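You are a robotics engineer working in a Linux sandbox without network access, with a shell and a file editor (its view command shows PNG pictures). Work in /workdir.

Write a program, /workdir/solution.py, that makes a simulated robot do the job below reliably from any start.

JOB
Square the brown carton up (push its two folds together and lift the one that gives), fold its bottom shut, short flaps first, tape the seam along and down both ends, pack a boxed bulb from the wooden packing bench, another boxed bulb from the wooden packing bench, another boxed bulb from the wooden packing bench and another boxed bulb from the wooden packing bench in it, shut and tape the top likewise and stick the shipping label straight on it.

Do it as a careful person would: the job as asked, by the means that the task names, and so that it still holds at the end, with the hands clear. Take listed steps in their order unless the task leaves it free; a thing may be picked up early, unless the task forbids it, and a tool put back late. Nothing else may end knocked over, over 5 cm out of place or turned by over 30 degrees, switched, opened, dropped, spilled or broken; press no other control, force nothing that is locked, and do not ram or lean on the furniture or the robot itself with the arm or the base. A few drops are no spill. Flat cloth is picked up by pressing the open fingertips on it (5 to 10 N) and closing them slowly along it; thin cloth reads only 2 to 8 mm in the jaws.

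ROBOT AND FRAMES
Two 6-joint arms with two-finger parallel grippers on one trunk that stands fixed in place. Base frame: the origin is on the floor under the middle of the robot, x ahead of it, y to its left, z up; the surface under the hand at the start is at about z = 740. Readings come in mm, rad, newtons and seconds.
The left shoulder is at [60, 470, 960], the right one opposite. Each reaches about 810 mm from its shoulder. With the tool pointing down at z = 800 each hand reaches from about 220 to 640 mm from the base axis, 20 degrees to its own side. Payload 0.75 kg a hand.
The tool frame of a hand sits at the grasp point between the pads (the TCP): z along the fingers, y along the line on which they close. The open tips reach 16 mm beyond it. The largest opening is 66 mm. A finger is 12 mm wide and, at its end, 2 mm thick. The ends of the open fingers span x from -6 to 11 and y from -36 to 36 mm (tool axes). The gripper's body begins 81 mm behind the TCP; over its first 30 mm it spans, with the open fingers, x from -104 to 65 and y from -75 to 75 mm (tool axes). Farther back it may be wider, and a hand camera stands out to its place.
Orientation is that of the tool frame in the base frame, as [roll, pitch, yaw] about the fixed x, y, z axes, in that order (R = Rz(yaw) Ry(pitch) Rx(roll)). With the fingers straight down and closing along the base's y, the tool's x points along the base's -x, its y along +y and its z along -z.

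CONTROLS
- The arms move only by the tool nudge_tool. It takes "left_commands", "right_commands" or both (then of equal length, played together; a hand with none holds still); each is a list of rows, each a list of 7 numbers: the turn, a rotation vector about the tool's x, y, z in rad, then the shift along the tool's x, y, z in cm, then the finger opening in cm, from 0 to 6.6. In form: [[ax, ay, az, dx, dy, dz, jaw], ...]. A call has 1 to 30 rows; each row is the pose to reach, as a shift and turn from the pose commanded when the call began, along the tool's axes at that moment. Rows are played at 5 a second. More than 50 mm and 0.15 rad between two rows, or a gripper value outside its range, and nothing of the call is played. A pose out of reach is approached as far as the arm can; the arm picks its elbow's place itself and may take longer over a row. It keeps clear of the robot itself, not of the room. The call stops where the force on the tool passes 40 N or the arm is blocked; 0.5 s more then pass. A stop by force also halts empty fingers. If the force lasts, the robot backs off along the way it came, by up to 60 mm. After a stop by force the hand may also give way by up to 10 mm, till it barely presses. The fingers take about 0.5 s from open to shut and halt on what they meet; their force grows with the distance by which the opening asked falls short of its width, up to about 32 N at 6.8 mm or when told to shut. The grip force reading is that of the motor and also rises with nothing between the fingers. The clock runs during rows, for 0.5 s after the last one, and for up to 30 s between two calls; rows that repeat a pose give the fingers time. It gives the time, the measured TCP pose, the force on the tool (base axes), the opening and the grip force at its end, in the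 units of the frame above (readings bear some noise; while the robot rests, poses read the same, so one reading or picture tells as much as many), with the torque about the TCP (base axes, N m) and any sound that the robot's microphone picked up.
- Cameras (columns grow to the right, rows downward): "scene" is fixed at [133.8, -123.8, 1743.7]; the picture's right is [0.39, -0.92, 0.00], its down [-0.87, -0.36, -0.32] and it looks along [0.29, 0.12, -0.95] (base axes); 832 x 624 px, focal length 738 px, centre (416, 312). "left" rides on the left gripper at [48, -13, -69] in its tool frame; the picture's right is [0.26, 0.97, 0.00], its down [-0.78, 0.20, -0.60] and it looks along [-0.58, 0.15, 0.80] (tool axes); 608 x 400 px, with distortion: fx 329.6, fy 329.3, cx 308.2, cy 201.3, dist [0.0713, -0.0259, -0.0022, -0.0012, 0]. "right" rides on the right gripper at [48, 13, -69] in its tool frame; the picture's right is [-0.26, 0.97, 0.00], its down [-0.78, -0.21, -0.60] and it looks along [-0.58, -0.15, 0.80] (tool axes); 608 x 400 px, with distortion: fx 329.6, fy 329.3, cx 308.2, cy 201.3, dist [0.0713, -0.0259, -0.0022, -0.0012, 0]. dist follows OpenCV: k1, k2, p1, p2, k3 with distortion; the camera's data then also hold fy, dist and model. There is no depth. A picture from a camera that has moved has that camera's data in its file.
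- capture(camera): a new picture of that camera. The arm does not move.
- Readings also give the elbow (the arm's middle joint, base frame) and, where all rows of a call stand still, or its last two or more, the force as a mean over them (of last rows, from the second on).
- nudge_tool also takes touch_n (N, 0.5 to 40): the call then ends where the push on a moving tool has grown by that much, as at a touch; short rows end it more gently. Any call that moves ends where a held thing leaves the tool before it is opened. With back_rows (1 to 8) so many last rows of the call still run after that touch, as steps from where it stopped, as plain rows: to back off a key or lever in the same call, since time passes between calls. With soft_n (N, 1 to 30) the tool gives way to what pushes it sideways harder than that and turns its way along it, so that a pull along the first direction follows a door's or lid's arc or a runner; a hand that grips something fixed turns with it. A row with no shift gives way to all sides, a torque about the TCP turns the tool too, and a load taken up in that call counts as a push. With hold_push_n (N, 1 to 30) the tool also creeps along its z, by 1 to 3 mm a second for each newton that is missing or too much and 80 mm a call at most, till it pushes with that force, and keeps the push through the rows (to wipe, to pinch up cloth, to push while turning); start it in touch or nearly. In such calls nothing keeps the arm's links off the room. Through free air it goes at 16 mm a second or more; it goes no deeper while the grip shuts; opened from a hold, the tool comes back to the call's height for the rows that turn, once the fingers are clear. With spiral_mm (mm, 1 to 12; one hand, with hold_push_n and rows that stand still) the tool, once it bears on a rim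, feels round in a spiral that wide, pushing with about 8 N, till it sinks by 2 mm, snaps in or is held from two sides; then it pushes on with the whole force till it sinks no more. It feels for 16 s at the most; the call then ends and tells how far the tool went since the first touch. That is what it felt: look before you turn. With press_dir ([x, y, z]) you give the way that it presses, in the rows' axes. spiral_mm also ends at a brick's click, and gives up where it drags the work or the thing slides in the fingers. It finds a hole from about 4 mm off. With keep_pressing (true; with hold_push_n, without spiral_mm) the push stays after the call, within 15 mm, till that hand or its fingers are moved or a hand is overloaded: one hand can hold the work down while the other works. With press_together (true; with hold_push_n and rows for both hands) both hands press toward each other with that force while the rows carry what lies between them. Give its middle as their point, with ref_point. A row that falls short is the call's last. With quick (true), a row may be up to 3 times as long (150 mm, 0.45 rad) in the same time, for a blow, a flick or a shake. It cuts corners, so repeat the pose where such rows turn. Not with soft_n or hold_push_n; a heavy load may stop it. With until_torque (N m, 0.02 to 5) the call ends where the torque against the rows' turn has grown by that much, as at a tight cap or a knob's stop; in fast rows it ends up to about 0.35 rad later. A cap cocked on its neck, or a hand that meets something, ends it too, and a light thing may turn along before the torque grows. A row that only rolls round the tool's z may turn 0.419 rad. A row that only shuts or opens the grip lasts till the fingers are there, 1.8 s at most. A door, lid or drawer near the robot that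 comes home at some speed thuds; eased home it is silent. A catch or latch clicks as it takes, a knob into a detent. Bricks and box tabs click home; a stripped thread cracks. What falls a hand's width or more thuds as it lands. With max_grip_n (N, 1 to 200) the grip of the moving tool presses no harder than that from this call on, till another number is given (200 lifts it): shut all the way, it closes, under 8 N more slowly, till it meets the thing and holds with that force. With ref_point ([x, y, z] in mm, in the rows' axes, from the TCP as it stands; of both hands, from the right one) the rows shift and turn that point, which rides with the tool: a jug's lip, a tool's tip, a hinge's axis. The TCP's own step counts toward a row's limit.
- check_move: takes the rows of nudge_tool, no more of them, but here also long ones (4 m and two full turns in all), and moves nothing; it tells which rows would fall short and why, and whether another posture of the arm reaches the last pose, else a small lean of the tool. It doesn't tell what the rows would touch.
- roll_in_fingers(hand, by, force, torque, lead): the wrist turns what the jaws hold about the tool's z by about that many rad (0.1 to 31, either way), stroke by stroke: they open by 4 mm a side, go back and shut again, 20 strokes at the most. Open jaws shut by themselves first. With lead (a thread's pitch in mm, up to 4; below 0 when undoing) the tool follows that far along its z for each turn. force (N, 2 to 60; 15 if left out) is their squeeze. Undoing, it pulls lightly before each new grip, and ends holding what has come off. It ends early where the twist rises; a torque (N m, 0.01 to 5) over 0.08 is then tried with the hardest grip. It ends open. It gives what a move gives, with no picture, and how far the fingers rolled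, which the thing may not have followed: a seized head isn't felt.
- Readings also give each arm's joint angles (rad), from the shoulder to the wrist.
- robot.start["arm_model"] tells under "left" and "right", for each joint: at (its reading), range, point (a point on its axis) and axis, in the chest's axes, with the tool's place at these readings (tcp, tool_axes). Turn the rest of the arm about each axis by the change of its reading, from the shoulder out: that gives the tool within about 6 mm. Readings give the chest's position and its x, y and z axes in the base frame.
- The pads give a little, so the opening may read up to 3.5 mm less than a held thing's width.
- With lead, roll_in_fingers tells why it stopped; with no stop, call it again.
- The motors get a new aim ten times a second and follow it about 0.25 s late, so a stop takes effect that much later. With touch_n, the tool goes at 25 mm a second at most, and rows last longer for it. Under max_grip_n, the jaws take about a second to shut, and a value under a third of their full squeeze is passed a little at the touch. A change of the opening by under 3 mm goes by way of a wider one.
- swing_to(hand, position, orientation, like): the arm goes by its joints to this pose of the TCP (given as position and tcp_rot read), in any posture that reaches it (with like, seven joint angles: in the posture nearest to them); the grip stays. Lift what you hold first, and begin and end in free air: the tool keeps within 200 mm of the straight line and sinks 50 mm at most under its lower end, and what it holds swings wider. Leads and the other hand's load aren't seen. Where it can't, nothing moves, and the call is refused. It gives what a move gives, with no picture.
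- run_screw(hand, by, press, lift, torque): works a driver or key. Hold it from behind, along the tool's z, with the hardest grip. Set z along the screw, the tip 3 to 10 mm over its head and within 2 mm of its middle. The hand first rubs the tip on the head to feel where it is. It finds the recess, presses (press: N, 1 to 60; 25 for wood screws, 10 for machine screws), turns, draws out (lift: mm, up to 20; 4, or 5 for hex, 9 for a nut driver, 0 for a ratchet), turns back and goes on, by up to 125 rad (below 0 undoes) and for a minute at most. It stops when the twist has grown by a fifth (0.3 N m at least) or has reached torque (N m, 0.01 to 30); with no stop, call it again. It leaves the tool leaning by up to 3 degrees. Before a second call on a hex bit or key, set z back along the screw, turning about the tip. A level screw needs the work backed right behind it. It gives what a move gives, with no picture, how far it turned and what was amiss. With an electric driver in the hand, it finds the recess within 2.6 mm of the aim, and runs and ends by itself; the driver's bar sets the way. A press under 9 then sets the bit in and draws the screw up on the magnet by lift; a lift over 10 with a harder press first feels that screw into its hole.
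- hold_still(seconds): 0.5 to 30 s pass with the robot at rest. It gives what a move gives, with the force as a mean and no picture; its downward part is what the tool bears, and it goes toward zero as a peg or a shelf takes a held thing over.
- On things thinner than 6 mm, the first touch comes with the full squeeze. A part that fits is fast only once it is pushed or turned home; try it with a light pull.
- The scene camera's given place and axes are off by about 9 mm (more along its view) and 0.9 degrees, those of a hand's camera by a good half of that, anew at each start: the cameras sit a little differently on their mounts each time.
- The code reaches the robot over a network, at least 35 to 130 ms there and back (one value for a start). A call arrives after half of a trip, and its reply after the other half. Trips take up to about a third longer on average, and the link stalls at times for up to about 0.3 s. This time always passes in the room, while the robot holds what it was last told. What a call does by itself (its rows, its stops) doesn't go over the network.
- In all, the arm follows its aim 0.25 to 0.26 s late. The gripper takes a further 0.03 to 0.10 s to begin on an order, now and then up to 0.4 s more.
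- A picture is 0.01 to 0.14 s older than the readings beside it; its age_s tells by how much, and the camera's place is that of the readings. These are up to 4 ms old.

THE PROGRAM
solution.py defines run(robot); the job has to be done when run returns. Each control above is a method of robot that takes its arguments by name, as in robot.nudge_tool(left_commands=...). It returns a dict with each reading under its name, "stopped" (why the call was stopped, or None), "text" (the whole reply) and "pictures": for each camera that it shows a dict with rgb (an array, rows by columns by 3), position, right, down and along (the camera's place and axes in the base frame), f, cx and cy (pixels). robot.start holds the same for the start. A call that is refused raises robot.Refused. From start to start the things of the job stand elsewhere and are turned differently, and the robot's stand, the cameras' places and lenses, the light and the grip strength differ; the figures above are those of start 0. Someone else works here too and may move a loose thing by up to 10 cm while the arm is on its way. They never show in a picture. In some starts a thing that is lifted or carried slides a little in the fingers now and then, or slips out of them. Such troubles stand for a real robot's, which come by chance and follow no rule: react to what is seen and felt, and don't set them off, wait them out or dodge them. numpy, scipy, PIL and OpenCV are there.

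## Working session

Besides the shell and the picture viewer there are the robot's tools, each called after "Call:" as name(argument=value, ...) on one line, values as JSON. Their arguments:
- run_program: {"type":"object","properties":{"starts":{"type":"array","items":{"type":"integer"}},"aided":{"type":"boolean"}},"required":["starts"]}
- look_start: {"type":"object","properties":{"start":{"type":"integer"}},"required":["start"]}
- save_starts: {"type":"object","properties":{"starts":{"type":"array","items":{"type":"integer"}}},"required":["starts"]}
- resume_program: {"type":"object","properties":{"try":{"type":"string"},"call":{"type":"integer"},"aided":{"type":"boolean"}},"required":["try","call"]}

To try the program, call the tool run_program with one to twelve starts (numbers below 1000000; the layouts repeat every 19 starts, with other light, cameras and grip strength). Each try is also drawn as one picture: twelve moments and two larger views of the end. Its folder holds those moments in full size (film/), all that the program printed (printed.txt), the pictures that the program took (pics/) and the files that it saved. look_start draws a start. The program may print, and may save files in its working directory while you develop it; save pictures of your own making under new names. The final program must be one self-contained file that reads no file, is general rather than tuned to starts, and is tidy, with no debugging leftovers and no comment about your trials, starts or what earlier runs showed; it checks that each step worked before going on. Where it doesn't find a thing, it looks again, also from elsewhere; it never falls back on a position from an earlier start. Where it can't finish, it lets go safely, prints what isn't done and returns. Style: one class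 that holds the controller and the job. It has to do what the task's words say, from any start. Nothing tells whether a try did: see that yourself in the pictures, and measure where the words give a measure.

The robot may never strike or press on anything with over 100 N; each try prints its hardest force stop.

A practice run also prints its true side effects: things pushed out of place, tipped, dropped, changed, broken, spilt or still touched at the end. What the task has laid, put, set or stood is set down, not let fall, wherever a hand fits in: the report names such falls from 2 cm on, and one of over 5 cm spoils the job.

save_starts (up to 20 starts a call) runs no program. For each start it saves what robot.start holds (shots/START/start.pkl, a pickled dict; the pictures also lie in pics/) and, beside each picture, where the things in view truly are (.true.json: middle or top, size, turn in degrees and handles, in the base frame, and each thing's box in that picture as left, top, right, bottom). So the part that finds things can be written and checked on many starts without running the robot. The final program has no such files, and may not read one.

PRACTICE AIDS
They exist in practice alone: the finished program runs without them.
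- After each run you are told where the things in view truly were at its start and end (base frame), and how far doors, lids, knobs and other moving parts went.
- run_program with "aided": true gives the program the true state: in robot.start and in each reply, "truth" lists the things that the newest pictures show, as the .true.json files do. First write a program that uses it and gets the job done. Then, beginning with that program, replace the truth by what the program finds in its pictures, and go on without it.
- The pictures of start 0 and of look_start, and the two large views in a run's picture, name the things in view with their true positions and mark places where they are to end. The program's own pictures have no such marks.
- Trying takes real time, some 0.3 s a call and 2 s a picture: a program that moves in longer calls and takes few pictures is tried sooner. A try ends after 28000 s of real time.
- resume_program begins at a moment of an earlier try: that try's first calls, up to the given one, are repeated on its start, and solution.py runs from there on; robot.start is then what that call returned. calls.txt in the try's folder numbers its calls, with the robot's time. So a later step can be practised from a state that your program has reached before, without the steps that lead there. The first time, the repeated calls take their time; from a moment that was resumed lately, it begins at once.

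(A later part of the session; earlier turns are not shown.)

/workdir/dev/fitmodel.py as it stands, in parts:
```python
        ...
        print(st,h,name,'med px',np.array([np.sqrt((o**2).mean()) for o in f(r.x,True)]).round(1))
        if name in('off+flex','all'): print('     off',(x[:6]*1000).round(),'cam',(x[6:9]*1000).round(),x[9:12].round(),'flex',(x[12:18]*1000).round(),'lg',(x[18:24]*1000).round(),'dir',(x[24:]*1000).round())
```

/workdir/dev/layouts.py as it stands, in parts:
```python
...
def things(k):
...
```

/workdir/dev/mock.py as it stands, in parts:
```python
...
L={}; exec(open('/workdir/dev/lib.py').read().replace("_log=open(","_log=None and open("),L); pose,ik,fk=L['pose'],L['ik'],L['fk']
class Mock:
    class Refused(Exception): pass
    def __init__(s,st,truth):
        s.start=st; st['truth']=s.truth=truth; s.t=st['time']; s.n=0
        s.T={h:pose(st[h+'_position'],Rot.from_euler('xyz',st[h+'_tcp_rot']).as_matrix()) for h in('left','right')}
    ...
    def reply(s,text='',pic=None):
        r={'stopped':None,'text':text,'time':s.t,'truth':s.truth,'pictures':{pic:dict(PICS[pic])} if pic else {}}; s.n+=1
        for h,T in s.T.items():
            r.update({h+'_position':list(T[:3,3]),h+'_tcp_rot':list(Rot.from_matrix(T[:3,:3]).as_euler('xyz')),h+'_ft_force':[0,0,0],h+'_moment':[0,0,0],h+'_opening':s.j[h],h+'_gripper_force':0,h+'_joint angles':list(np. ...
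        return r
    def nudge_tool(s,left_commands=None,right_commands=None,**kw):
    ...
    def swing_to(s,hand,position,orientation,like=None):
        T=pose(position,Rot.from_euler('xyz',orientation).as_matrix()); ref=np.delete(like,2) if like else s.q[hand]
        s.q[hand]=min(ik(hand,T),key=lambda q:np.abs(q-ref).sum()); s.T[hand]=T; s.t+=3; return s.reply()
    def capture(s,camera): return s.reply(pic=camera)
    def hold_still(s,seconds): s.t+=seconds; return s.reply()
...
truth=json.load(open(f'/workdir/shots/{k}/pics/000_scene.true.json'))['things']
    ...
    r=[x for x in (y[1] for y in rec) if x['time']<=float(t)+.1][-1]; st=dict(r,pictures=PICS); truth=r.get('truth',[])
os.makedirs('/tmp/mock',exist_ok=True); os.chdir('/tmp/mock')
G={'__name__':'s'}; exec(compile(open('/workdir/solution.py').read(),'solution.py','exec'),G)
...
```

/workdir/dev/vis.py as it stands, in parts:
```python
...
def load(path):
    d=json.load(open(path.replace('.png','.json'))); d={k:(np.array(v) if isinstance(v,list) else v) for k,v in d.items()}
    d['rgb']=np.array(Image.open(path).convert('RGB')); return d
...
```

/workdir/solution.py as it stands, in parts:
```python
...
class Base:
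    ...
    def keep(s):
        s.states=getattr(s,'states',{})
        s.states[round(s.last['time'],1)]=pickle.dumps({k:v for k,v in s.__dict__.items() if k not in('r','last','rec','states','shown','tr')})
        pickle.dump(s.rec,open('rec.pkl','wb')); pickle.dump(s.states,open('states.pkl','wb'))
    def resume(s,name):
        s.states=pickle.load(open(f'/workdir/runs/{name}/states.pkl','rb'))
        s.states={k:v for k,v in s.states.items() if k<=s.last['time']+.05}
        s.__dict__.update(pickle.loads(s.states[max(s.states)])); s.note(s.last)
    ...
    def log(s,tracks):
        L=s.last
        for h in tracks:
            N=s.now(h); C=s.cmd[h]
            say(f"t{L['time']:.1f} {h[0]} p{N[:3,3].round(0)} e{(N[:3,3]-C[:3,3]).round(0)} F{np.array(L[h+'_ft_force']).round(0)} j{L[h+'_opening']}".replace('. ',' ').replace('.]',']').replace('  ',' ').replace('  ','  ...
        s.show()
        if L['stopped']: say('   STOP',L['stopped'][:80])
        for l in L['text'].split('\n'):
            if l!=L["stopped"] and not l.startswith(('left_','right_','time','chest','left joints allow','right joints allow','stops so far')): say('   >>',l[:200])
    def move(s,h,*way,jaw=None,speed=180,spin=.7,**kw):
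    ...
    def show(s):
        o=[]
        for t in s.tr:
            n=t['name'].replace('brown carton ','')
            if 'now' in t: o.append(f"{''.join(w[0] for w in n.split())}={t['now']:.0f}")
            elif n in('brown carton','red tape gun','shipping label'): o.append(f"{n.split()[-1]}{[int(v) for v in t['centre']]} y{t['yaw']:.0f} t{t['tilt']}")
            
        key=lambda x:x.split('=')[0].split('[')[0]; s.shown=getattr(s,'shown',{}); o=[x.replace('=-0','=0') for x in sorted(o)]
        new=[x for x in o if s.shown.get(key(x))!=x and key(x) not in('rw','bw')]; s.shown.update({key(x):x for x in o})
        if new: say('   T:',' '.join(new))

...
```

View /tmp/m.png

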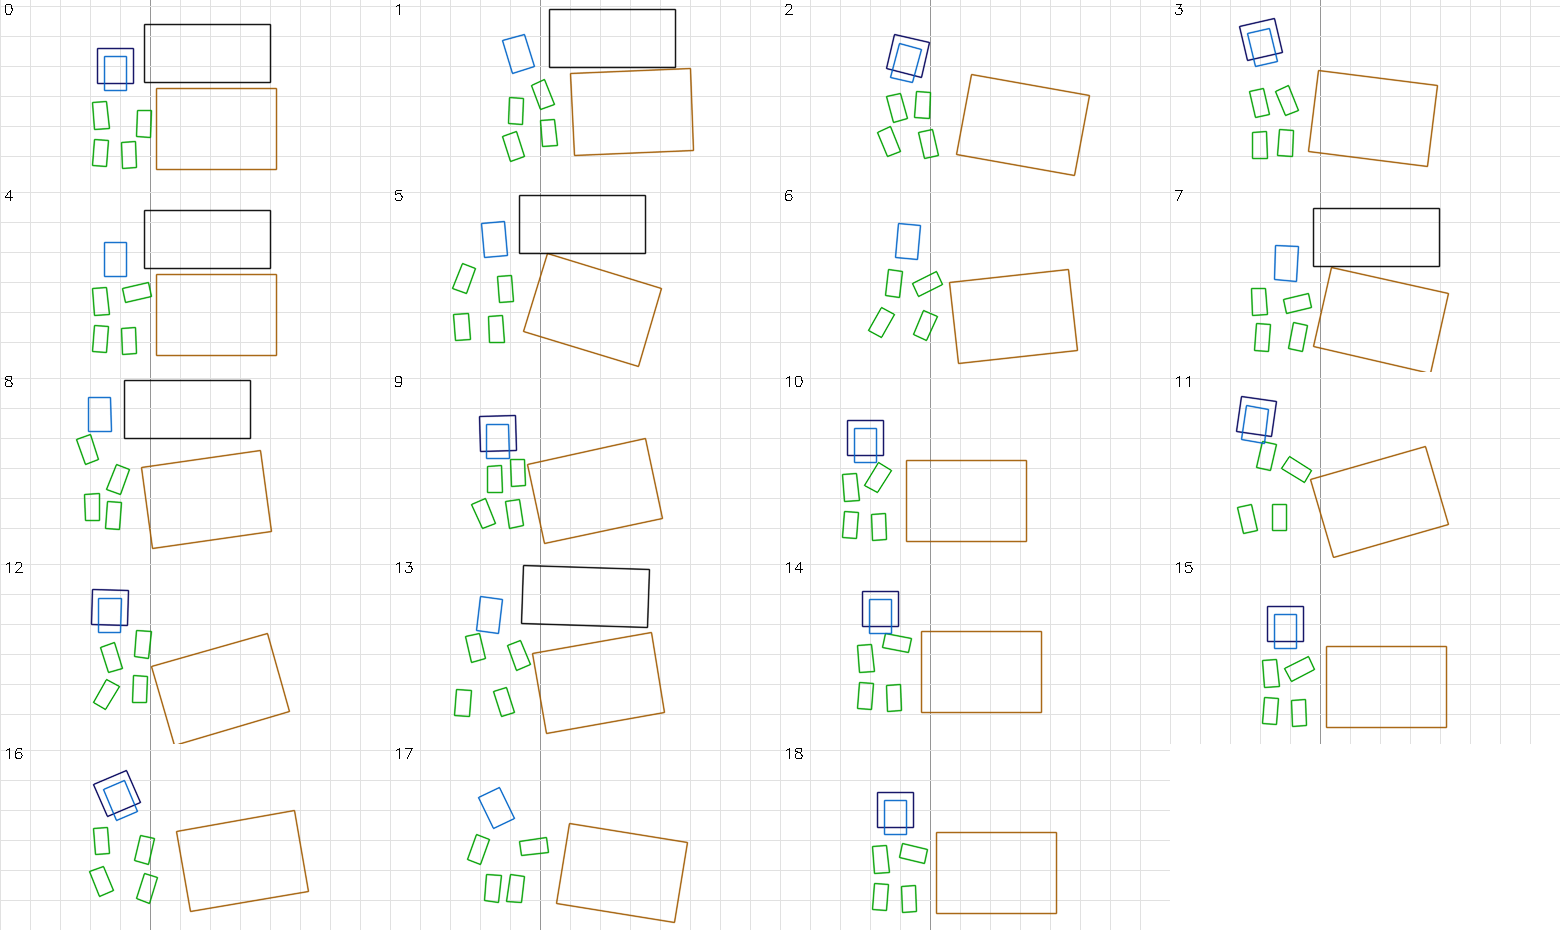

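```bash
mkdir -p /workdir/src; cd /workdir/src; cat > a_head.py <<'EOF'
"""Set up a folding carton with two arms, pack four boxed bulbs, tape it and label it.

Lengths are in mm, forces in N. Poses are 4 x 4 matrices in the base frame. Joint angles are
in rad, other angles in degrees.
"""
import cv2
import numpy as np
from scipy.ndimage import map_coordinates, maximum_filter
from scipy.optimize import least_squares
from scipy.spatial.transform import Rotation

X, Y, Z = np.eye(3)
HANDS = ("left", "right")
SIDE = {"left": 1, "right": -1}

# The arms: links, joint ranges, and how the soft joints give way.
LINKS = np.array([[0, 0, 0], [59.55, 0, 300], [0, 0, 200], [0, 0, 100], [0, 0, 104.7], [0, 0, 95]])
JOINT_LOW = np.array([-3.054, -1.815, 0.035, -3.054, -1.832, -3.054])
JOINT_HIGH = np.array([3.054, 1.221, 3.106, 3.054, 2.199, 3.054])
STIFFNESS = np.array([68, 265, 200, 36, 65, 12.0])  # N m / rad
FRICTION = np.array([3, 11, 7.5, 4, 4, 3]) / 1000  # rad by which a joint trails its aim
SAG = np.array([0, 15, 12, 80, 25, 0]) / 1000  # rad for each m of gravity's lever
FINGERTIP = 16
OPEN = 66

# The things. A carton's frame lies in the middle of its walls: y along the seam, z up.
BENCH = 740
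HALF = np.array([80, 120, 56])
FLAP = 80
CARD = 3.5
BULB = np.array([44, 24, 24])
GUN_WEIGHT = 3.7
GUN_MASS_CENTRE = np.array([-105, 50, 0])  # from the roller: x to the nose, y to the roll's side
ROLLER_RADIUS = 11.5


def unit(v):
    return np.asarray(v, float) / np.linalg.norm(v)


def sin(degrees):
    return np.sin(np.radians(degrees))


def cos(degrees):
    return np.cos(np.radians(degrees))


def from_rotvec(v):
    return cv2.Rodrigues(np.asarray(v, float))[0]


def to_rotvec(R):
    return Rotation.from_matrix(R).as_rotvec()


def turn(axis, degrees):
    return from_rotvec(unit(axis) * np.radians(degrees))


def aim(z, x):
    """The rotation with this z axis and its x axis as near to x as can be."""
    z = unit(z)
    x = unit(x - z * (x @ z))
    return np.column_stack([x, np.cross(z, x), z])


DOWN = aim(-Z, -X)


def pose(p=(0, 0, 0), R=np.eye(3)):
    T = np.eye(4)
    T[:3, :3], T[:3, 3] = R, p
    return T


def flat(x, y, z, yaw):
    return pose([x, y, z], turn(Z, yaw))


def yaw_of(T):
    return np.degrees(np.arctan2(-T[0, 1], T[1, 1]))


def wrap(angle, period=360):
    return (angle + period / 2) % period - period / 2


def inverse(T):
    return pose(-T[:3, :3].T @ T[:3, 3], T[:3, :3].T)


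def place(T, points):
    return np.asarray(points, float) @ T[:3, :3].T + T[:3, 3]


def shifted(T, by):
    return pose(T[:3, 3] + by, T[:3, :3])


def apart(A, B):
    """Distance and angle (rad) between two poses."""
    return np.linalg.norm(A[:3, 3] - B[:3, 3]), np.linalg.norm(to_rotvec(A[:3, :3].T @ B[:3, :3]))


def blend(A, B, t):
    R = A[:3, :3] @ from_rotvec(to_rotvec(A[:3, :3].T @ B[:3, :3]) * t)
    return pose(A[:3, 3] + (B[:3, 3] - A[:3, 3]) * t, R)


def tips_at(point, R):
    """The tool pose that has the middle of the fingertips at this point."""
    return pose(np.asarray(point, float) - FINGERTIP * R[:, 2], R)


def goal(T, force=(0, 0, 0), jaw=None, point=None):
    """A tool pose, the force that the tool exerts there (at point, else the TCP), and the jaw."""
    lever = np.zeros(3) if point is None else (point - T[:3, 3]) / 1000
    return T, np.r_[force, np.cross(lever, force)], jaw


def forward(hand, q):
    """The tool pose at these joint angles, and each joint's place and axis."""
    roll = -SIDE[hand] * Z
    T = pose([60, 470 * SIDE[hand], 960])
    points, axes = [], []
    for angle, axis, link in zip(q, (roll, Y, Y, roll, Y, roll), LINKS):
        points.append(T[:3, 3])
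        axes.append(T[:3, :3] @ axis)
        R = from_rotvec(axis * angle)
        T = T @ pose(R @ link, R)
    return T, np.array(points), np.array(axes)


def solve(hand, T, margin=0.0):
    """The joint angles for a tool pose, with the wrist bent forward; None if out of reach."""
    side = SIDE[hand]
    wrist = T[:3, 3] - LINKS[4:, 2].sum() * T[:3, 2] - [60, 470 * side, 960]
    upper, fore, crank = np.linalg.norm(LINKS[1]), 300, np.arctan2(LINKS[1, 0], LINKS[1, 2])
    bend = (wrist @ wrist - upper ** 2 - fore ** 2) / (2 * upper * fore)
    if abs(bend) > 1:
        return None
    bend, heading = np.arccos(bend), np.arctan2(wrist[1], wrist[0])
    lift = np.arctan2(np.hypot(*wrist[:2]), wrist[2]) - crank
    lift -= np.arctan2(fore * np.sin(bend), upper + fore * np.cos(bend))
    M = (from_rotvec(Z * heading) @ from_rotvec(Y * (lift + bend + crank))).T @ T[:3, :3]
    q = np.array([-side * heading, lift, bend + crank, -side * np.arctan2(M[1, 2], M[0, 2]),
                  np.arccos(np.clip(M[2, 2], -1, 1)), -side * np.arctan2(M[2, 1], -M[2, 0])])
    fits = (q > JOINT_LOW + margin).all() and (q < JOINT_HIGH - margin).all()
    return q if fits and bend > 2 * margin and q[4] > margin else None

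EOF
cat > b_ctrl.py <<'EOF'

class Packer:
    """The controller of both arms and the job."""

    def __init__(self, robot):
        self.robot = robot
        self.reply = robot.start
        self.offset = {h: np.zeros(6) for h in HANDS}  # true minus read joint angles
        self.mount = {c: np.eye(4) for c in (*HANDS, "scene")}  # each camera's true place on its mount
        self.slack = {h: np.zeros(6) for h in HANDS}  # the side from which friction holds each joint
        self.load = {h: None for h in HANDS}  # weight and centre of what a hand carries
        self.jaw = {h: OPEN for h in HANDS}
        self.sent, self.target, self.angles = {}, {}, {}

    # ------------------------------------------------------------------ the arms

    def read_pose(self, hand):
        R = Rotation.from_euler("xyz", self.reply[hand + "_tcp_rot"]).as_matrix()
        return pose(self.reply[hand + "_position"], R)

    def read_angles(self, hand):
        q = solve(hand, self.read_pose(hand))
        return np.delete(self.reply[hand + "_joint angles"], 2) if q is None else q

    def tool(self, hand):
        """Where the tool truly is."""
        return forward(hand, self.read_angles(hand) + self.offset[hand])[0]

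    def aimed(self, hand):
        return self.target[hand][0]

    def opening(self, hand):
        return self.reply[hand + "_opening"]

    def synchronise(self, hand):
        """Command the pose in which the arm stands, so that the commanded pose is known again."""
        q = self.read_angles(hand) + self.offset[hand]
        self.angles[hand], self.slack[hand] = q, np.zeros(6)
        self.target[hand] = goal(forward(hand, q)[0])
        self.sent[hand] = T = self.command(hand, q, np.zeros(6))
        self.reply = self.robot.swing_to(
            hand=hand, position=T[:3, 3].tolist(), like=list(self.reply[hand + "_joint angles"]),
            orientation=Rotation.from_matrix(T[:3, :3]).as_euler("xyz").tolist())

    def command(self, hand, q, wrench):
        """The pose to command so that the soft joints come to q and the tool exerts the wrench."""
        T, points, axes = forward(hand, q)
        if self.load[hand] is not None:
            weight, centre = self.load[hand]
            wrench = wrench + goal(T, weight * Z, point=place(T, centre))[1]
        torque = np.cross(axes, T[:3, 3] - points) @ wrench[:3] / 1000 + axes @ wrench[3:]
        lever = np.zeros(6)
        for mass, joints in ((points[2], 2), (points[4], 4), (place(T, -100 * Z), 6)):
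            lever[:joints] += (np.cross(mass - points, -Z) * axes).sum(1)[:joints] / 1000
        self.slack[hand] = np.clip(self.slack[hand] + (q - self.angles[hand]) / 0.004, -1, 1)
        self.angles[hand] = q
        lead = torque / STIFFNESS + FRICTION * self.slack[hand] - SAG * lever
        return forward(hand, q - self.offset[hand] + lead)[0]

    def play(self, steps, **options):
        """Play steps, each a goal for every moving hand, five a second. False if they were stopped."""
        hands = list(steps[0])
        angles = [{h: solve(h, step[h][0]) for h in hands} for step in steps]
        if any(q is None for step in angles for q in step.values()):
            raise RuntimeError("a pose is out of reach")
        rows, last = [], self.sent
        for step, q in zip(steps, angles):
            poses = {h: self.command(h, q[h], step[h][1]) for h in hands}
            self.target.update(step)
            self.jaw.update({h: step[h][2] for h in hands if step[h][2] is not None})
            count = int(max(max(np.divide(apart(last[h], poses[h]), (48, 0.145))) for h in hands)) + 1
            rows += [{h: (blend(last[h], poses[h], (k + 1) / count), self.jaw[h]) for h in hands}
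                     for k in range(count)]
            last = poses
        for first in range(0, len(rows), 30):
            if not self.send(rows[first:first + 30], options):
                for hand in hands:
                    self.synchronise(hand)
                return False
        return True

    def send(self, rows, options):
        commands = {}
        for hand in rows[0]:
            steps = [(inverse(self.sent[hand]) @ row[hand][0], row[hand][1]) for row in rows]
            commands[hand + "_commands"] = [
                np.r_[to_rotvec(D[:3, :3]), D[:3, 3] / 10, jaw / 10].tolist() for D, jaw in steps]
            self.sent[hand] = rows[-1][hand][0]
        self.reply = self.robot.nudge_tool(**commands, **options)
        self.heard += [line for line in self.reply["text"].splitlines() if "heard: " in line]
        return not self.reply["stopped"] and "hand out of reach" not in self.reply["text"]

    def follow(self, waypoints, speed=170, spin=0.55, **options):
        """Go in straight lines through waypoints, each a pose or goal for every moving hand."""
        steps, last = [], self.target
        for waypoint in waypoints:
            goals = {h: g if isinstance(g, tuple) else goal(g) for h, g in waypoint.items()}
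            seconds = max(max(*np.divide(apart(last[h][0], g[0]), (speed, spin)),
                              np.linalg.norm(g[1][:3] - last[h][1][:3]) / 15) for h, g in goals.items())
            count = max(1, int(np.ceil(seconds * 5)))
            steps += [{h: (blend(last[h][0], T, t), last[h][1] + (wrench - last[h][1]) * t, jaw)
                       for h, (T, wrench, jaw) in goals.items()} for t in np.arange(1, count + 1) / count]
            last = goals
        return self.play(steps, **options)

    def move(self, hand, *goals, **options):
        return self.follow([{hand: g} for g in goals], **options)

    def together(self, *makers, **options):
        """Move both hands; each maker gives the next goal of a hand."""
        return self.follow([{h: make(h) for h in HANDS} for make in makers], **options)

    def swing(self, poses, jaw=None):
        """Take hands to their poses joint by joint, through free air."""
        ends = {h: solve(h, T) for h, T in poses.items()}
        if any(q is None for q in ends.values()):
            raise RuntimeError("a pose is out of reach")
        count = max(2, int(max(np.abs(q - self.angles[h]).max() for h, q in ends.items()) / 0.15))
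        return self.follow([{h: goal(forward(h, self.angles[h] + (q - self.angles[h]) * t)[0], jaw=jaw)
                             for h, q in ends.items()} for t in np.arange(1, count + 1) / count],
                           speed=230, spin=0.7)

    def grip(self, hand, jaw, force=200):
        self.play([{hand: (*self.target[hand][:2], jaw)}] * 3, max_grip_n=force)
        return self.opening(hand)

    def wait(self, seconds):
        self.reply = self.robot.hold_still(seconds=seconds)

EOF
sed -i 's/        self.sent, self.target, self.angles = {}, {}, {}/        self.sent, self.target, self.angles = {}, {}, {}\n        self.heard = []/' b_ctrl.py
cd ../dev; sed -i "s/if name in('off+flex','all')/if name in('off',)/; s/^    for name,use in (.*/    for name,use in (('off',range(12)),):/" fitmodel.py; python3 fitmodel.py | grep -A1 "off med"; cat e9.py e10.py e8.py; python3 - <<'EOF'
import json,pickle
rec=pickle.load(open('/workdir/runs/038_start10/rec.pkl','rb'))
seen=set()
for c,r in rec[::-1]:
    for t in r.get('truth',[]):
        if t['name'] not in seen and ('gun' in t['name'] or 'leaf' in t['name'] or t['name']=='brown carton'): seen.add(t['name']); print(r['time'],t)
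EOF
sed -n '/^def go/,$p' ../runs/038_start10/solution.py; cat ../runs/038_start10/log.txt | tail -22
```

```text
0 left off med px [1.8 0.9 2.1 0.7 1.2 1.1 0.9 2.  0.8 1.4 0.7 1.  1.1 1.1]
     off [ 13.   3.  -2. -43.   1. -29.] cam [ 6. -4.  3.] [ 1. -0.  0.] flex [0. 0. 0. 0. 0. 0.] lg [0. 0. 0. 0. 0. 0.] dir [0. 0. 0. 0. 0. 0.]
0 right off med px [0.7 0.5 1.  1.1 0.5 0.6 0.7 0.7 0.6 0.5 0.6 0.6 0.6 0.9]
     off [  5.  -0.  -1. -15.   2.  13.] cam [-2.  1.  2.] [-0. -3. -9.] flex [0. 0. 0. 0. 0. 0.] lg [0. 0. 0. 0. 0. 0.] dir [0. 0. 0. 0. 0. 0.]
10 left off med px [2.8 2.2 0.9 3.6 3.4 2.2 1.1 0.8 1.  1.5 2.5 0.8 1.1 1.4]
     off [ 14.   3.   1. -45.  -2. -21.] cam [ 9. -6. -1.] [-2.  4.  1.] flex [0. 0. 0. 0. 0. 0.] lg [0. 0. 0. 0. 0. 0.] dir [0. 0. 0. 0. 0. 0.]
10 right off med px [1.  0.8 1.6 1.  1.  1.2 0.8 0.9 0.9 1.1 0.9 0.6 1.  0.9]
     off [-10.  -0.   0.  19.   9.  -3.] cam [-10.   2.   3.] [-3.  2.  8.] flex [0. 0. 0. 0. 0. 0.] lg [0. 0. 0. 0. 0. 0.] dir [0. 0. 0. 0. 0. 0.]
3 left off med px [0.9 0.7 0.8 0.8 0.9 0.8 0.8 0.6 0.8 4.2 0.7 0.5 0.7 1.2]
     off [ 19.  11.  -9. -39.  -5.  33.] cam [-2. -1. -0.] [-5.  4.  1.] flex [0. 0. 0. 0. 0. 0.] lg [0. 0. 0. 0. 0. 0.] dir [0. 0. 0. 0. 0. 0.]
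3 right off med px [0.9 1.8 1.3 1.1 1.1 0.7 1.2 1.3 1.4 1.1 1.1 1.2 1.  1.8]
     off [  32.   -6.    2. -101.   10.   -4.] cam [-6.  5.  3.] [-1.  2. 17.] flex [0. 0. 0. 0. 0. 0.] lg [0. 0. 0. 0. 0. 0.] dir [0. 0. 0. 0. 0. 0.]
def go(robot):
    s=Base(robot); s.resume('038_start10'); s.lax=1
    T=s.now('right'); s.move('right',T,speed=40)
    for k in (1,2,3):
        s.move('right',sh(T,[0,-30*k,10*k]),speed=30); s.cap()
def go(robot):
    s=Base(robot); s.resume('046_start10'); s.lax=1
    W=lambda y,z,phi,F=(0,0,0),x=402: gunT(s,[x,y,z],phi,F)
    m=lambda *w,speed=30:(s.move('right',*w,speed=speed),say('   roller',roller(s)))
    # left camera watches the far end
    view(s,'left',[300,380,1000],[390,130,930])
    m(W(185,962,120)); s.cap('left')
    m(W(185,940,120)); s.cap('left')
    m(W(185,925,118)); s.cap('left')
    m(W(185,1000,130)); s.cap('left')
    m(W(100,1050,130),speed=60); s.cap('left')
    m(W(-50,1050,120),speed=60); s.cap('left')
    m(W(-200,1050,110),speed=60); s.cap('left'); s.cap()
def go(robot):
    s=Base(robot); s.resume('028_start10')
    shut(s)
273.6 {'name': 'brown carton', 'centre': [309.0, -1.0, 876.0], 'size': [240.0, 111.0, 4.0], 'yaw': -91.0, 'tilt': 90, 'foot_top_z': [821.0, 932.0]}
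273.6 {'name': 'red tape gun', 'centre': [398.0, -191.0, 1021.0], 'size': [307.0, 125.0, 58.0], 'yaw': 171.0, 'tilt': 84, 'foot_top_z': [861.0, 1181.0], 'handles': [[403.0, -177.0, 1115.0]]}
def go(robot):
    s=Base(robot); s.resume('037_start10')
    G=gun_frame({'yaw':5,'centre':[424,-448,769]}); s.G0=G
    s.swing('right',G@held(0)@pose([0,0,-120]),jaw=50)
    s.move('right',G@held(0),speed=60)
    s.grip('right',0)
    s.move('right',sh(G@held(0),[0,0,120]),speed=60)
    s.move('right',sh(G@held(0),[0,0,300]))
    H=held(63)
    W=lambda y,z,phi,x=389: pose([x,y,z],gunR(Y,phi))@H
    s.swing('right',W(-220,900,115),spin=.5)
    s.cap(); s.cap('left'); say(s.truth['red tape gun'], (s.now('right')@inv(H)).round(2))
    s.move('right',W(-170,890,115),speed=60)
    s.move('right',W(-110,890,115),speed=20,touch_n=5)
    y=(s.now('right')@inv(H))[1,3]; say(y); s.cap(); s.cap('left')
    s.move('right',W(y+12,890,115),speed=20); s.cap()
    s.move('right',W(y+12,935,115),speed=30); s.cap(); s.cap('left')
    s.move('right',W(y+15,945,115),W(y+25,938,115),W(y+70,935,115),speed=30); s.cap(); s.cap('left')
    s.move('right',W(y+120,935,115),speed=30); s.cap(); s.cap('left')
 [  -0.9    -0.43    0.03  891.25]
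 [   0.      0.      0.      1.  ]]
t260.0 r p[383 -291 1048] e[-6 -5 -9] F[-2 -0 -5] j21.8
   T: gun[373, -277, 979] y103 t85
t263.4 r p[389 -254 1047] e[0 0 0] F[-0 -0 -3] j21.8
   T: bbf=88 carton[308, -9, 876] y-89 t90 fbf=89 gun[381, -246, 977] y103 t86
   STOP stopped in row 14 (right hand): the force on the tool changed by as much as was 
-145.7111098933937
   T: gun[380, -246, 976] y103 t86
t264.9 r p[389 -255 1047] e[-0 -6 -10] F[-2 -2 -6] j21.8
   T: bbf=87 btf=3 fbf=88 gun[380, -246, 976] y103 t85
t267.3 r p[391 -254 1087] e[2 -5 -15] F[1 -3 -6] j21.8
   T: fbf=87 gun[381, -245, 1016] y105 t85
   T: gun[381, -245, 1017] y105 t85
t270.9 r p[399 -216 1093] e[10 -24 -8] F[-1 -10 -6] j25.5
   T: bbf=86 carton[309, -9, 876] y-90 t90 fbf=86 gun[393, -222, 1020] y114 t88
   >> heard: rip
   T: carton[309, -8, 876] y-90 t90
   T: gun[393, -221, 1020] y115 t88
t273.6 r p[405 -169 1096] e[16 -28 -6] F[-2 -13 -5] j35.4
   T: bbf=85 carton[309, -1, 876] y-91 t90 gun[398, -191, 1021] y171 t84
   T: carton[309, 0, 876] y-91 t90 lbf=89 rbf=89
```

```bash
cd /workdir/src; cat > /tmp/st.py <<'EOF'
exec(open('/workdir/src/a_head.py').read())
np.set_printoptions(precision=2,suppress=True,linewidth=200)
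def gunR(phi):
    u=-(Y*cos(phi)+Z*sin(phi)); return np.column_stack([u,np.cross(-X,u),-X])
def marg(h,T):
    q=solve(h,T)
    if q is None: return -1,None
    w=T[:3,3]-199.7*T[:3,2]
    m=min((q-JOINT_LOW).min(),(JOINT_HIGH-q).min(),q[4]-.1,(600-np.linalg.norm(w-[60,470*SIDE[h],960]))/150)
    return m,q
def track(h,Ts):
    r=[marg(h,T) for T in Ts]; m=min(a for a,_ in r)
    if m>-1 and np.abs(np.diff([q for _,q in r],axis=0)).max()>2.5: return -1
    return m
def lean(pitch,az,up):
    z=np.array([-cos(az)*cos(pitch),-sin(az)*cos(pitch),-sin(pitch)]); return aim(z,Z*up)
for back,flip,beta in ((200,180,63),(185,180,57),(200,0,63)):
  H=pose([-back,34,0],turn(Y,-beta)@DOWN@turn(Z,flip))
  for dx in (0,50):
    out=[]
    for x in range(360+dx,420+dx,15):
      for y in range(-220,-59,20):
        for yaw in range(20,71,5):
            ms=[];wx=[]
            for z in (876,796):
                B=flat(x,y,z,yaw)
                Ts=[B@pose([0,a,b],gunR(p))@H for a,b,p in ((-160,5,102),(-134,72,102),(-50,72,100),(40,72,65),(134,72,38),(134,0,38),(170,40,38))]
                ms.append(track('right',Ts)); wx.append(min(place(T,-200*Z)[0] for T in Ts))
                ms.append(marg('left',B@tips_at([0,70,60],lean(55,90,-1)))[0])
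                ms.append(max(marg('left',B@tips_at([60,78,60],lean(55,0,u)))[0] for u in (1,)))
                ms+=[marg(h,B@tips_at([0,122*SIDE[h],10],lean(55,90*SIDE[h],-1)))[0] for h in HANDS]
            out.append((min(min(ms),(min(wx)-125)/150),x,y,yaw,min(wx),*ms))
    out.sort(reverse=True); print(back,flip,dx); print(np.array(out[:3]))
EOF
python3 /tmp/st.py
```

```text
200 180 0
[[  -0.81  405.   -140.     50.      4.14    0.      0.36   -0.01    0.57    0.2     0.22    0.47    0.09    0.4     0.26]
 [  -0.91  390.   -140.     50.    -10.86    0.05    0.4     0.06    0.57    0.3     0.21    0.51    0.16    0.41    0.33]
 [  -0.91  390.   -160.     50.    -10.86    0.1     0.28   -0.04    0.61    0.33    0.34    0.39    0.06    0.45    0.35]]
200 180 50
[[  -0.77  410.   -140.     50.      9.14   -0.02    0.35   -0.03    0.56    0.17    0.22    0.46    0.07    0.4     0.23]
 [  -1.    455.    -60.     70.      3.81   -1.      0.45    0.47    0.69   -1.     -1.      0.54    0.55    0.55   -1.  ]
 [  -1.    455.    -60.     65.     11.42   -1.      0.52    0.38    0.63   -1.     -1.      0.57    0.5     0.48   -1.  ]]
185 180 0
[[  -0.78  405.   -100.     50.      7.86    0.01    0.6     0.17    0.48    0.11    0.16    0.48    0.28    0.32    0.17]
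 [  -0.78  405.   -120.     50.      7.86    0.14    0.48    0.08    0.52    0.16    0.29    0.53    0.19    0.36    0.22]
 [  -0.78  405.   -140.     50.      7.86    0.2     0.36   -0.01    0.57    0.2     0.42    0.47    0.09    0.4     0.26]]
185 180 50
[[  -0.65  425.   -100.     50.     27.86    0.02    0.54    0.08    0.48   -0.01    0.17    0.49    0.18    0.31    0.05]
 [  -0.65  425.   -120.     50.     27.86    0.06    0.43   -0.01    0.52    0.04    0.3     0.52    0.09    0.35    0.09]
 [  -0.75  410.   -100.     50.     12.86    0.02    0.58    0.15    0.48    0.08    0.16    0.48    0.25    0.31    0.14]]
200 0 0
[[ -1.   405.   -60.    55.   -13.32  -1.     0.65   0.44   0.49  -1.    -1.     0.46   0.53   0.33  -1.  ]
 [ -1.   405.   -60.    50.     4.14  -1.     0.59   0.34   0.41   0.01  -1.     0.39   0.45   0.24   0.07]
 [ -1.   405.   -60.    45.    24.65  -1.     0.54   0.24   0.34   0.14  -1.     0.33   0.35   0.16   0.2 ]]
200 0 50
[[ -1.   455.   -60.    70.     3.81  -1.     0.45   0.47   0.69  -1.    -1.     0.54   0.55   0.55  -1.  ]
 [ -1.   455.   -60.    65.    11.42  -1.     0.52   0.38   0.63  -1.    -1.     0.57   0.5    0.48  -1.  ]
 [ -1.   455.   -60.    60.    22.41  -1.     0.58   0.29   0.55  -1.    -1.     0.53   0.4    0.39  -1.  ]]
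```

```bash
cd /workdir/src; sed -i 's/min(min(ms),(min(wx)-125)\/150)/min(ms)/; s/range(360+dx,420+dx,15)/range(350+dx,420+dx,15)/; s/range(-220,-59,20)/range(-200,-59,10)/' /tmp/st.py; python3 /tmp/st.py; cd ../dev; python3 m.py 046 3 .62 - 'film/*1[01].png' 'film/*09.png' || ls ../runs/046_start10/film
```

```text
200 180 0
[[   0.2   350.   -160.     55.    -68.32    0.2     0.29    0.22    0.62    0.47    0.49    0.4     0.32    0.49    0.42]
 [   0.19  350.   -150.     55.    -68.32    0.19    0.35    0.27    0.65    0.45    0.43    0.46    0.38    0.52    0.41]
 [   0.18  350.   -140.     55.    -68.32    0.18    0.41    0.32    0.68    0.42    0.37    0.52    0.43    0.53    0.4 ]]
200 180 50
[[   0.01  400.   -140.     50.     -0.86    0.03    0.37    0.01    0.57    0.23    0.22    0.49    0.11    0.4     0.29]
 [  -0.01  400.   -130.     50.     -0.86   -0.01    0.43    0.06    0.54    0.21    0.15    0.53    0.16    0.38    0.27]
 [  -0.03  400.   -150.     50.     -0.86    0.04    0.32   -0.03    0.59    0.25    0.28    0.43    0.07    0.43    0.3 ]]
185 180 0
[[   0.35  350.   -130.     55.    -62.28    0.35    0.48    0.37    0.66    0.4     0.5     0.55    0.48    0.5     0.39]
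 [   0.32  350.   -140.     55.    -62.28    0.37    0.41    0.32    0.68    0.42    0.57    0.52    0.43    0.53    0.4 ]
 [   0.28  350.   -120.     55.    -62.28    0.28    0.54    0.42    0.64    0.38    0.44    0.58    0.52    0.48    0.37]]
185 180 50
[[   0.11  400.   -120.     50.      2.86    0.14    0.49    0.11    0.52    0.19    0.29    0.53    0.21    0.36    0.25]
 [   0.1   400.   -140.     55.    -12.28    0.1     0.32    0.11    0.65    0.12    0.37    0.43    0.21    0.49    0.17]
 [   0.09  400.   -130.     55.    -12.28    0.09    0.38    0.15    0.63    0.09    0.36    0.49    0.26    0.47    0.15]]
200 0 0
[[ -1.   410.   -60.    70.   -41.19  -1.     0.56   0.68   0.73  -1.    -1.     0.59   0.65   0.59  -1.  ]
 [ -1.   410.   -60.    65.   -33.58  -1.     0.64   0.6    0.66  -1.    -1.     0.62   0.61   0.51  -1.  ]
 [ -1.   410.   -60.    60.   -22.59  -1.     0.71   0.51   0.57  -1.    -1.     0.54   0.57   0.42  -1.  ]]
200 0 50
[[ -1.   460.   -60.    70.     8.81  -1.     0.44   0.44   0.69  -1.    -1.     0.53   0.53   0.55  -1.  ]
 [ -1.   460.   -60.    65.    16.42  -1.     0.51   0.36   0.63  -1.    -1.     0.56   0.47   0.48  -1.  ]
 [ -1.   460.   -60.    60.    27.41  -1.     0.57   0.27   0.54  -1.    -1.     0.53   0.38   0.39  -1.  ]]
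00_257s.png
01_271s.png
02_271s.png
03_275s.png
04_275s.png
05_278s.png
06_278s.png
07_283s.png
08_283s.png
09_286s.png
10_286s.png
11_286s.pngTraceback (most recent call last):
  File "/workdir/dev/m.py", line 21, in <module>
    w=max(i.width for i in ims); h=max(i.height for i in ims)
ValueError: max() iterable argument is empty
```

```bash
cd /workdir/src; cat > d_job.py <<'EOF'
    # ------------------------------------------------------------------ moving the carton

    def park(self, *hands):
        self.swing({h: pose([300, 420 * SIDE[h], 1000], DOWN) for h in hands or HANDS})

    def on_end_wall(self, hand, carton, hold, gap=0, force=0):
        """The goal of a hand whose open fingertips press on its end wall of the carton."""
        spot, lean, pitch = hold
        out = SIDE[hand] * Y
        R = aim(-out * cos(pitch) - lean * sin(pitch), -lean)
        point = spot + out * (HALF[1] + CARD / 2 + 6 * sin(pitch) + gap)
        return goal(carton @ tips_at(point, R), carton[:3, :3] @ -out * force, OPEN)

    def carry(self, path, hold):
        """Clamp the carton between the hands by its end walls and take it along a path of poses."""
        def hands(carton, gap=0, force=0, up=0):
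            return lambda h: self.on_end_wall(h, shifted(carton, up * Z), hold, gap, force)

        self.swing({h: hands(path[0], 45, up=110)(h)[0] for h in HANDS}, jaw=OPEN)
        self.together(hands(path[0], 25))
        self.together(hands(path[0], 2), hands(path[0], 0, SQUEEZE), speed=40)
        self.together(*[hands(carton, 0, SQUEEZE) for carton in path[1:-1]], speed=90, spin=0.4)
        self.together(hands(path[-1], 0, SQUEEZE, -2), hands(path[-1], 0, 0, -1), hands(path[-1], 15), speed=30)
        self.together(hands(path[-1], 25), hands(path[-1], 45, up=110))

    def shift_carton(self, to):
        start = self.carton
        path = [shifted(blend(start, to, t), 14 * Z) for t in np.linspace(0, 1, 5)]
        self.carry([start, *path, to], (10 * Z, Z, 55))
        self.carton = to

    def station(self):
        """Where the gun can reach down both ends of the carton."""
        return flat(0.7 * self.near_edge + 197, -128, self.carton[2, 3], 53)

    # ------------------------------------------------------------------ the tape gun

    def take_gun(self):
        grasp = self.gun @ gun_grasp(0)
        self.swing({"right": shifted(grasp, 130 * Z)}, jaw=50)
        self.move("right", grasp, speed=80)
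        self.grip("right", 0)
        self.load["right"] = GUN_WEIGHT / 2, np.zeros(3)
        self.move("right", shifted(grasp, 190 * Z), speed=60)
        self.held = gun_grasp(GUN_HANG)
        self.load["right"] = GUN_WEIGHT, place(inverse(self.held), GUN_MASS_CENTRE)
        self.move("right", shifted(grasp, 270 * Z))

    def roller(self, y, z, lean, force=(0, 0)):
        """The goal that has the roller at (y, z) in the carton's middle plane, pushing with force."""
        nose = -(Y * cos(lean) + Z * sin(lean))
        gun = self.carton @ pose([0, y, z], aim(-X, nose))
        return goal(gun @ self.held, self.carton[:3, 1:3] @ force, point=gun[:3, 3])

    def on_top(self, x, y, heading, camera, up=0, force=0):
        """The goal of the left hand with its open fingertips on the shut flaps."""
        back = cos(heading) * X + sin(heading) * Y
        R = aim(-back * cos(55) - Z * sin(55), camera * Z)
        return goal(self.carton @ tips_at([x, y, TOP + 3 + up], R), -force * Z, OPEN)

    def run_tape(self):
        """Roll one strip up the far end, along the seam and down the near end."""
        end, low, r = HALF[1] + CARD / 2, TOP - TAPE_LEG, ROLLER_RADIUS

        def rim(side, angle, lean):
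            normal = np.array([side * cos(angle), sin(angle)])
            along = np.array([normal[1], -normal[0]])
            force = -normal * (WALL_PRESS + (TOP_PRESS - WALL_PRESS) * sin(angle)) + along * TAPE_PULL
            return self.roller(*([side * end, TOP] + r * normal), lean, force)

        self.swing({"right": self.roller(-end - 45, TOP + 10, 102)[0]})
        self.measure_gun()
        self.move("right", self.roller(-end - 35, low, 102), speed=60)
        self.move("right", self.roller(-end - r, low, 102), self.roller(-end - r, low, 102, (WALL_PRESS, 0)), speed=25)
        self.check()
        self.move("right", self.roller(-end - r, low + 5, 102, (WALL_PRESS, TAPE_PULL)), rim(-1, 0, 102), speed=25)
        self.check()
        self.move("right", *[rim(-1, a, 102) for a in range(15, 91, 15)], speed=15)
        self.check()
        press = (TAPE_PULL, -TOP_PRESS)
        self.move("right", self.roller(-50, TOP + r, 100, press), speed=35)
        self.check()
        self.move("left", self.on_top(0, 70, 90, -1), self.on_top(0, 70, 90, -1, 50), speed=60)
        self.swing({"left": self.on_top(90, 90, 0, 1, 50)[0]})
        self.move("left", self.on_top(60, 78, 0, 1, 15), speed=80)
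        self.move("left", self.on_top(60, 78, 0, 1), self.on_top(60, 78, 0, 1, force=12), speed=30)
        self.check()
        self.move("right", self.roller(20, TOP + r, 72, press), speed=35, spin=0.25)
        self.check()
        self.move("right", self.roller(90, TOP + r, 44, press), rim(1, 90, 38), speed=35, spin=0.25)
        self.check()
        self.move("right", *[rim(1, a, 38) for a in range(75, -1, -15)], speed=15)
        self.check()
        self.move("right", self.roller(end + r, low, 38, (-WALL_PRESS, -TAPE_PULL)), speed=25)
        self.check()
        self.move("right", self.roller(end + r, low, 56, (-WALL_PRESS, 0)), spin=0.2)
        self.check()
        self.move("right", self.roller(end + r + 30, low, 56), self.roller(end + r + 30, TOP + 60, 56), speed=50)
        self.check()

EOF
cat >> a_head.py <<'EOF'

def gun_grasp(hang):
    """The tool's pose in the gun's frame when the nose hangs down from the fingers by this angle."""
    return pose([-185, 34, 0], turn(Y, -hang) @ aim(-Z, X))

EOF
python3 - <<'EOF'
s=open('/workdir/src/a_head.py').read()
s=s.replace("ROLLER_RADIUS = 11.5\n","""ROLLER_RADIUS = 11.5
GUN_HANG = 60
TOP = 60  # the shut flaps' outer face
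TAPE_LEG = 55

# Forces.
SQUEEZE = 8
WALL_PRESS = 6
TOP_PRESS = 8
TAPE_PULL = 2
""")
open('/workdir/src/a_head.py','w').write(s)
EOF
cat > h.py <<'EOF'

# ======================= development harness =======================
import pickle, os, sys, traceback
np.set_printoptions(precision=2,suppress=True,linewidth=200)
MOCK=os.getcwd().startswith('/tmp/mock')
_log=sys.stdout if MOCK else open('log.txt','w')
def say(*a): print(*a,file=_log,flush=True)
def f0(v): return '['+' '.join(str(int(round(float(x)))) for x in v)+']'
def hand_points(j):
    P=[]
    for z in (16,0,-25,-50,-80):
        for s in (1,-1):
            for x in (-6,min(6+(16-z)*.34,30)): P.append([x,s*(j/2+2+min((16-z)*.42,25)),z])
    P+=[[x,y,z] for x in (-35,35) for y in (-75,-35,0,35,75) for z in (-81,-105)]
    P+=[[x,y,z] for x in (-104,-70) for y in (-25,25) for z in (-95,-135)]+[[65,y,z] for y in (-30,30) for z in (-69,-120)]
    P+=[[35*cos(a),35*sin(a),z] for a in range(0,360,60) for z in (-150,-200,-235)]
    return np.array(P)
def boxdist(T,half,P):
    d=np.abs(place(inverse(T),P))-half
    return (np.linalg.norm(np.maximum(d,0),axis=1)+np.minimum(d.max(1),0)).min()
class Dev(Packer):
    QUIET=False; AIDED=False
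    def __init__(s,robot):
        super().__init__(robot); s.truth={}; s.shown={}; s.states={}; s.tr=[]; s.note(robot.start); s.calls=0
    def keep(s,name=None):
        s.states[round(s.reply['time'],1)]=pickle.dumps({k:v for k,v in s.__dict__.items() if k not in('robot','reply','states','shown','tr','shots') and not k.startswith('_')})
        pickle.dump(s.states,open('states.pkl','wb'))
    def resume(s,name):
        S=pickle.load(open(f'/workdir/runs/{name}/states.pkl','rb')); s.states={k:v for k,v in S.items() if k<=s.reply['time']+.05}
        s.__dict__.update(pickle.loads(s.states[max(s.states)])); s.note(s.reply)
        if MOCK: s.robot.T=dict(s.sent); s.robot.q={h:solve(h,s.sent[h]) for h in HANDS}; s.reply=s.robot.reply()
    def note(s,r):
        s.tr=r.get('truth',[])
        for t in s.tr:
            if t['name']!='boxed bulb': s.truth[t['name'].replace('brown carton ','')]=t
    def show(s):
        o=[]
        for t in s.tr:
            n=t['name'].replace('brown carton ','')
            if 'now' in t: o.append(f"{''.join(w[0] for w in n.split())}={t['now']:.0f}")
            elif n in('brown carton','red tape gun','shipping label'): o.append(f"{n.split()[-1]}{f0(t['centre'])}y{t['yaw']:.0f}t{t['tilt']}")
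        key=lambda x:x.split('=')[0].split('[')[0]; o=[x.replace('=-0','=0') for x in sorted(o)]
        new=[x for x in o if s.shown.get(key(x))!=x and key(x) not in('rw','bw')]; s.shown.update({key(x):x for x in o})
        if new and not MOCK: say('   T:',' '.join(new))
    def obstacles(s):
        return {}
    def play(s,steps,**kw):
        for h in steps[0]:
            for i,st in enumerate(steps):
                if solve(h,st[h][0]) is None: say('UNREACHABLE',h,i,len(steps),f0(st[h][0][:3,3]),st[h][0][:3,2],'wrist',np.linalg.norm(place(st[h][0],-200*Z)-[60,470*SIDE[h],960]).round()); break
        if MOCK:
            o=[]
            for h in steps[0]:
                Q=np.array([solve(h,st[h][0]) for st in steps if solve(h,st[h][0]) is not None]).reshape(-1,6)
                if len(Q) and (np.abs(np.diff(Q,axis=0)).max(initial=0)>.5 or (Q-JOINT_LOW).min()<.12 or (JOINT_HIGH-Q).min()<.12 or Q[:,4].min()<.2 or Q[:,2].min()<.45): o.append(f'{h} joints {Q.min(0)} {Q.max(0)}')
                P=np.vstack([place(st[h][0],hand_points(st[h][2] if st[h][2] is not None else s.jaw[h])) for st in steps])
                for n,(T,half) in s.obstacles().items():
                    d=boxdist(T,np.array(half),P)
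                    if d<8: o.append(f'{h} {n} {d:.0f}')
            if len(steps[0])==2 or True:
                d=min(np.linalg.norm(place(st.get('left',s.target['left'])[0],hand_points(66))[:,None]-place(st.get('right',s.target['right'])[0],hand_points(66)),axis=2).min() for st in steps)
                if d<35: o.append(f'hands {d:.0f}')
            if o: say('  !',s.where(),'; '.join(o))
        return super().play(steps,**kw)
    def where(s):
        st=[f for f in traceback.extract_stack() if f.name not in('play','follow','move','together','send','swing','where','grip','<module>','run','go')]
        return f'{st[-1].name}:{st[-1].lineno}' if st else ''
    def send(s,rows,options):
        ok=super().send(rows,options); L=s.reply; s.note(L)
        if not MOCK and not (s.QUIET and ok):
            say(f"t{L['time']:.1f} {s.where()} "+' | '.join(f"{h[0]} {f0(s.tool(h)[:3,3])} e{f0(s.tool(h)[:3,3]-s.aimed(h)[:3,3])} F{f0(L[h+'_ft_force'])} j{L[h+'_opening']}" for h in rows[0]))
            s.show()
        if L['stopped']: say('   STOP',L['stopped'][:120])
        for l in L['text'].split('\n'):
            if l and l!=L["stopped"] and not l.startswith(('left_','right_','time','chest','left joints allow','right joints allow','stops so far')): say('   >>',l[:200])
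        s.keep(); return ok
    def cap(s,c='scene'):
        r=s.robot.capture(camera=c); s.note(r); s.show(); return r['pictures'][c]
    def true_carton(s):
        if MOCK: return s.carton
        s.cap(); l,r=(np.array(s.truth[n+' wall']['centre']) for n in HANDS); d=l-r; c=(l+r)/2
        yaw=np.degrees(np.arctan2(d[1],d[0]))-90
        return flat(*c,wrap(yaw-yaw_of(s.carton),180)+yaw_of(s.carton))
    def true_gun(s):
        t=s.truth['red tape gun']; I=inverse(s.tool('right')); c,hd=place(I,t['centre']),place(I,t['handles'][0])
        mk=lambda x:pose(x[2:],turn(Z,x[1]))@gun_grasp(x[0])
        r=least_squares(lambda x:np.r_[place(mk(x),c)-[-142,51,0],place(mk(x),hd)-HANDLE,x[1]*.3],[60,0,0,0,0])
        return mk(r.x),r.x
    def measure_gun(s):
        if MOCK: return
        s.cap(); s.held,x=s.true_gun(); say('   gun in hand',x)
    def check(s):
        if MOCK: return
        B=s.true_carton(); H,x=s.true_gun(); G=inverse(B)@s.tool('right')@inverse(H)
        say('   carton moved',f0(place(inverse(s.carton),B[:3,3])),round(yaw_of(B)-yaw_of(s.carton),1),'roller in carton',f0(G[:3,3]),'grip',f0(x))
HANDLE=np.array([-231,34,0])
def run(robot):
    s=Dev(robot)
    try: go(s)
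    except RuntimeError as e: say('ABORT',e); say(traceback.format_exc()[-600:]); print('ABORT',e)
EOF
cat > b.sh <<'EOF'
#!/bin/bash
cd /workdir/src; cat a_head.py b_ctrl.py $(ls c_*.py 2>/dev/null) d_job.py h.py "$@" > ../solution.py; python3 -m py_compile ../solution.py
EOF
chmod +x b.sh
cat > t1.py <<'EOF'
def go(s):
    s.offset={'left':np.array([14,3,1,-45,-2,-21])/1e3,'right':np.array([-10,0,0,19,9,-3])/1e3}; s.near_edge=240
    s.jaw={'left':66,'right':66}
    for h in HANDS: s.synchronise(h)
    s.move('left',shifted(s.aimed('left'),20*Z),shifted(s.aimed('left'),[0,0,100]),speed=60); s.park()
    s.carton=flat(389,-8,876,0); s.carton=s.true_carton(); say(s.carton[:3,3],yaw_of(s.carton))
    s.shift_carton(s.station()); s.park('right'); s.carton=s.true_carton(); say(s.carton[:3,3],yaw_of(s.carton),s.station()[:3,3])
    s.swing({'left':s.on_top(0,70,90,-1,80)[0]}); s.cap('left')
    s.move('left',s.on_top(0,70,90,-1),s.on_top(0,70,90,-1,force=12),speed=40); s.cap()
    G=flat(424,-448,769,5); s.gun=G@pose([142,-51,0])
    s.take_gun(); s.cap(); s.cap('right'); say(s.truth.get('red tape gun'))
    s.run_tape()
EOF
./b.sh t1.py; cd ../dev; python3 - <<'EOF'
import pickle,glob,json
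for f in sorted(glob.glob('/workdir/runs/0[0-4]*/rec.pkl')):
    g=[t for c,r in pickle.load(open(f,'rb')) for t in r.get('truth',[]) if 'gun' in t['name'] and t['tilt']==0]
    if g: print(f,g[0]); break
EOF
tail -3 ../runs/037_start10/calls.txt | cut -c1-100; python3 mock.py 037:300
```

```text
/workdir/runs/009_start10/rec.pkl {'name': 'red tape gun', 'centre': [424.0, -448.0, 769.0], 'size': [307.0, 125.0, 58.0], 'yaw': 5.0, 'tilt': 0, 'foot_top_z': [740.0, 798.0], 'handles': [[332.0, -473.0, 769.0]]}
123 235.3 s nudge_tool
124 237.8 s nudge_tool
125 237.9 s capture
[389.  -8. 876.] -0.0
  ! carry:319 right joints [ 0.29  0.81  0.35  0.5   1.73 -2.18] [ 0.32  0.94  0.95  0.59  2.15 -1.95]
  ! park:299 right joints [ 0.21 -0.35  0.43  0.    1.36 -1.87] [0.29 0.88 2.13 0.57 2.12 0.21]
[ 365. -128.  876.] 52.99999999999999 [ 365. -128.  876.]
ABORT a pose is out of reach
Traceback (most recent call last):
  File "solution.py", line 494, in run
    try: go(s)
         ~~^^^
  File "solution.py", line 506, in go
    s.take_gun(); s.cap(); s.cap('right'); say(s.truth.get('red tape gun'))
    ~~~~~~~~~~^^
  File "solution.py", line 335, in take_gun
    self.swing({"right": shifted(grasp, 130 * Z)}, jaw=50)
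    ~~~~~~~~~~^^^^^^^^^^^^^^^^^^^^^^^^^^^^^^^^^^^^^^^^^^^^
  File "solution.py", line 283, in swing
    raise RuntimeError("a pose is out of reach")
RuntimeError: a pose is out of reach

ABORT a pose is out of reach
mock done 15 calls 40 s
```

```bash
cd /workdir/src; python3 - <<'EOF'
s=open('d_job.py').read()
s=s.replace("hands(path[-1], 45, up=110)","hands(path[-1], 35, up=70)").replace("hands(path[0], 45, up=110)","hands(path[0], 35, up=70)")
s=s.replace('''    def take_gun(self):
        grasp = self.gun @ gun_grasp(0)
''','''    def gun_reach(self):
        """The grasp on the lying gun's handle, twisted a little if the wrist would be at its stop."""
        for twist in sorted(range(-12, 13, 2), key=abs):
            grasp = self.gun @ gun_grasp(0) @ pose(R=turn(Z, twist))
            if solve("right", grasp, 0.04) is not None:
                return grasp
        raise RuntimeError("the tape gun is out of reach")

    def take_gun(self):
        grasp = self.gun_reach()
''')
open('d_job.py','w').write(s)
EOF
sed -i 's/HANDLE=np.array(\[-231/HANDLE=np.array([-236/' h.py; ./b.sh t1.py; echo 'say({h:s.angles[h] for h in HANDS})' >/dev/null; python3 ../dev/mock.py 037:300
```

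```text
[389.  -8. 876.] -0.0
[ 365. -128.  876.] 52.99999999999999 [ 365. -128.  876.]
  ! take_gun:343 right joints [ 0.   -0.34  2.1  -0.    1.01  0.28] [0.2  0.03 2.13 0.   1.35 2.99]
  ! take_gun:344 right joints [0.   0.06 2.12 0.   0.57 2.99] [0.   0.35 2.21 0.   0.96 2.99]
  ! take_gun:345 right joints [0.   0.35 2.21 0.   0.57 2.99] [0.   0.35 2.21 0.   0.57 2.99]
  ! take_gun:347 right joints [ 0.   -0.06  1.99  0.    0.61  2.99] [0.   0.32 2.21 0.   1.22 2.99]
  ! take_gun:350 right joints [ 0.   -0.12  1.78  0.    1.31  2.99] [ 0.   -0.09  1.92  0.    1.48  2.99]
None
mock done 40 calls 113 s
```

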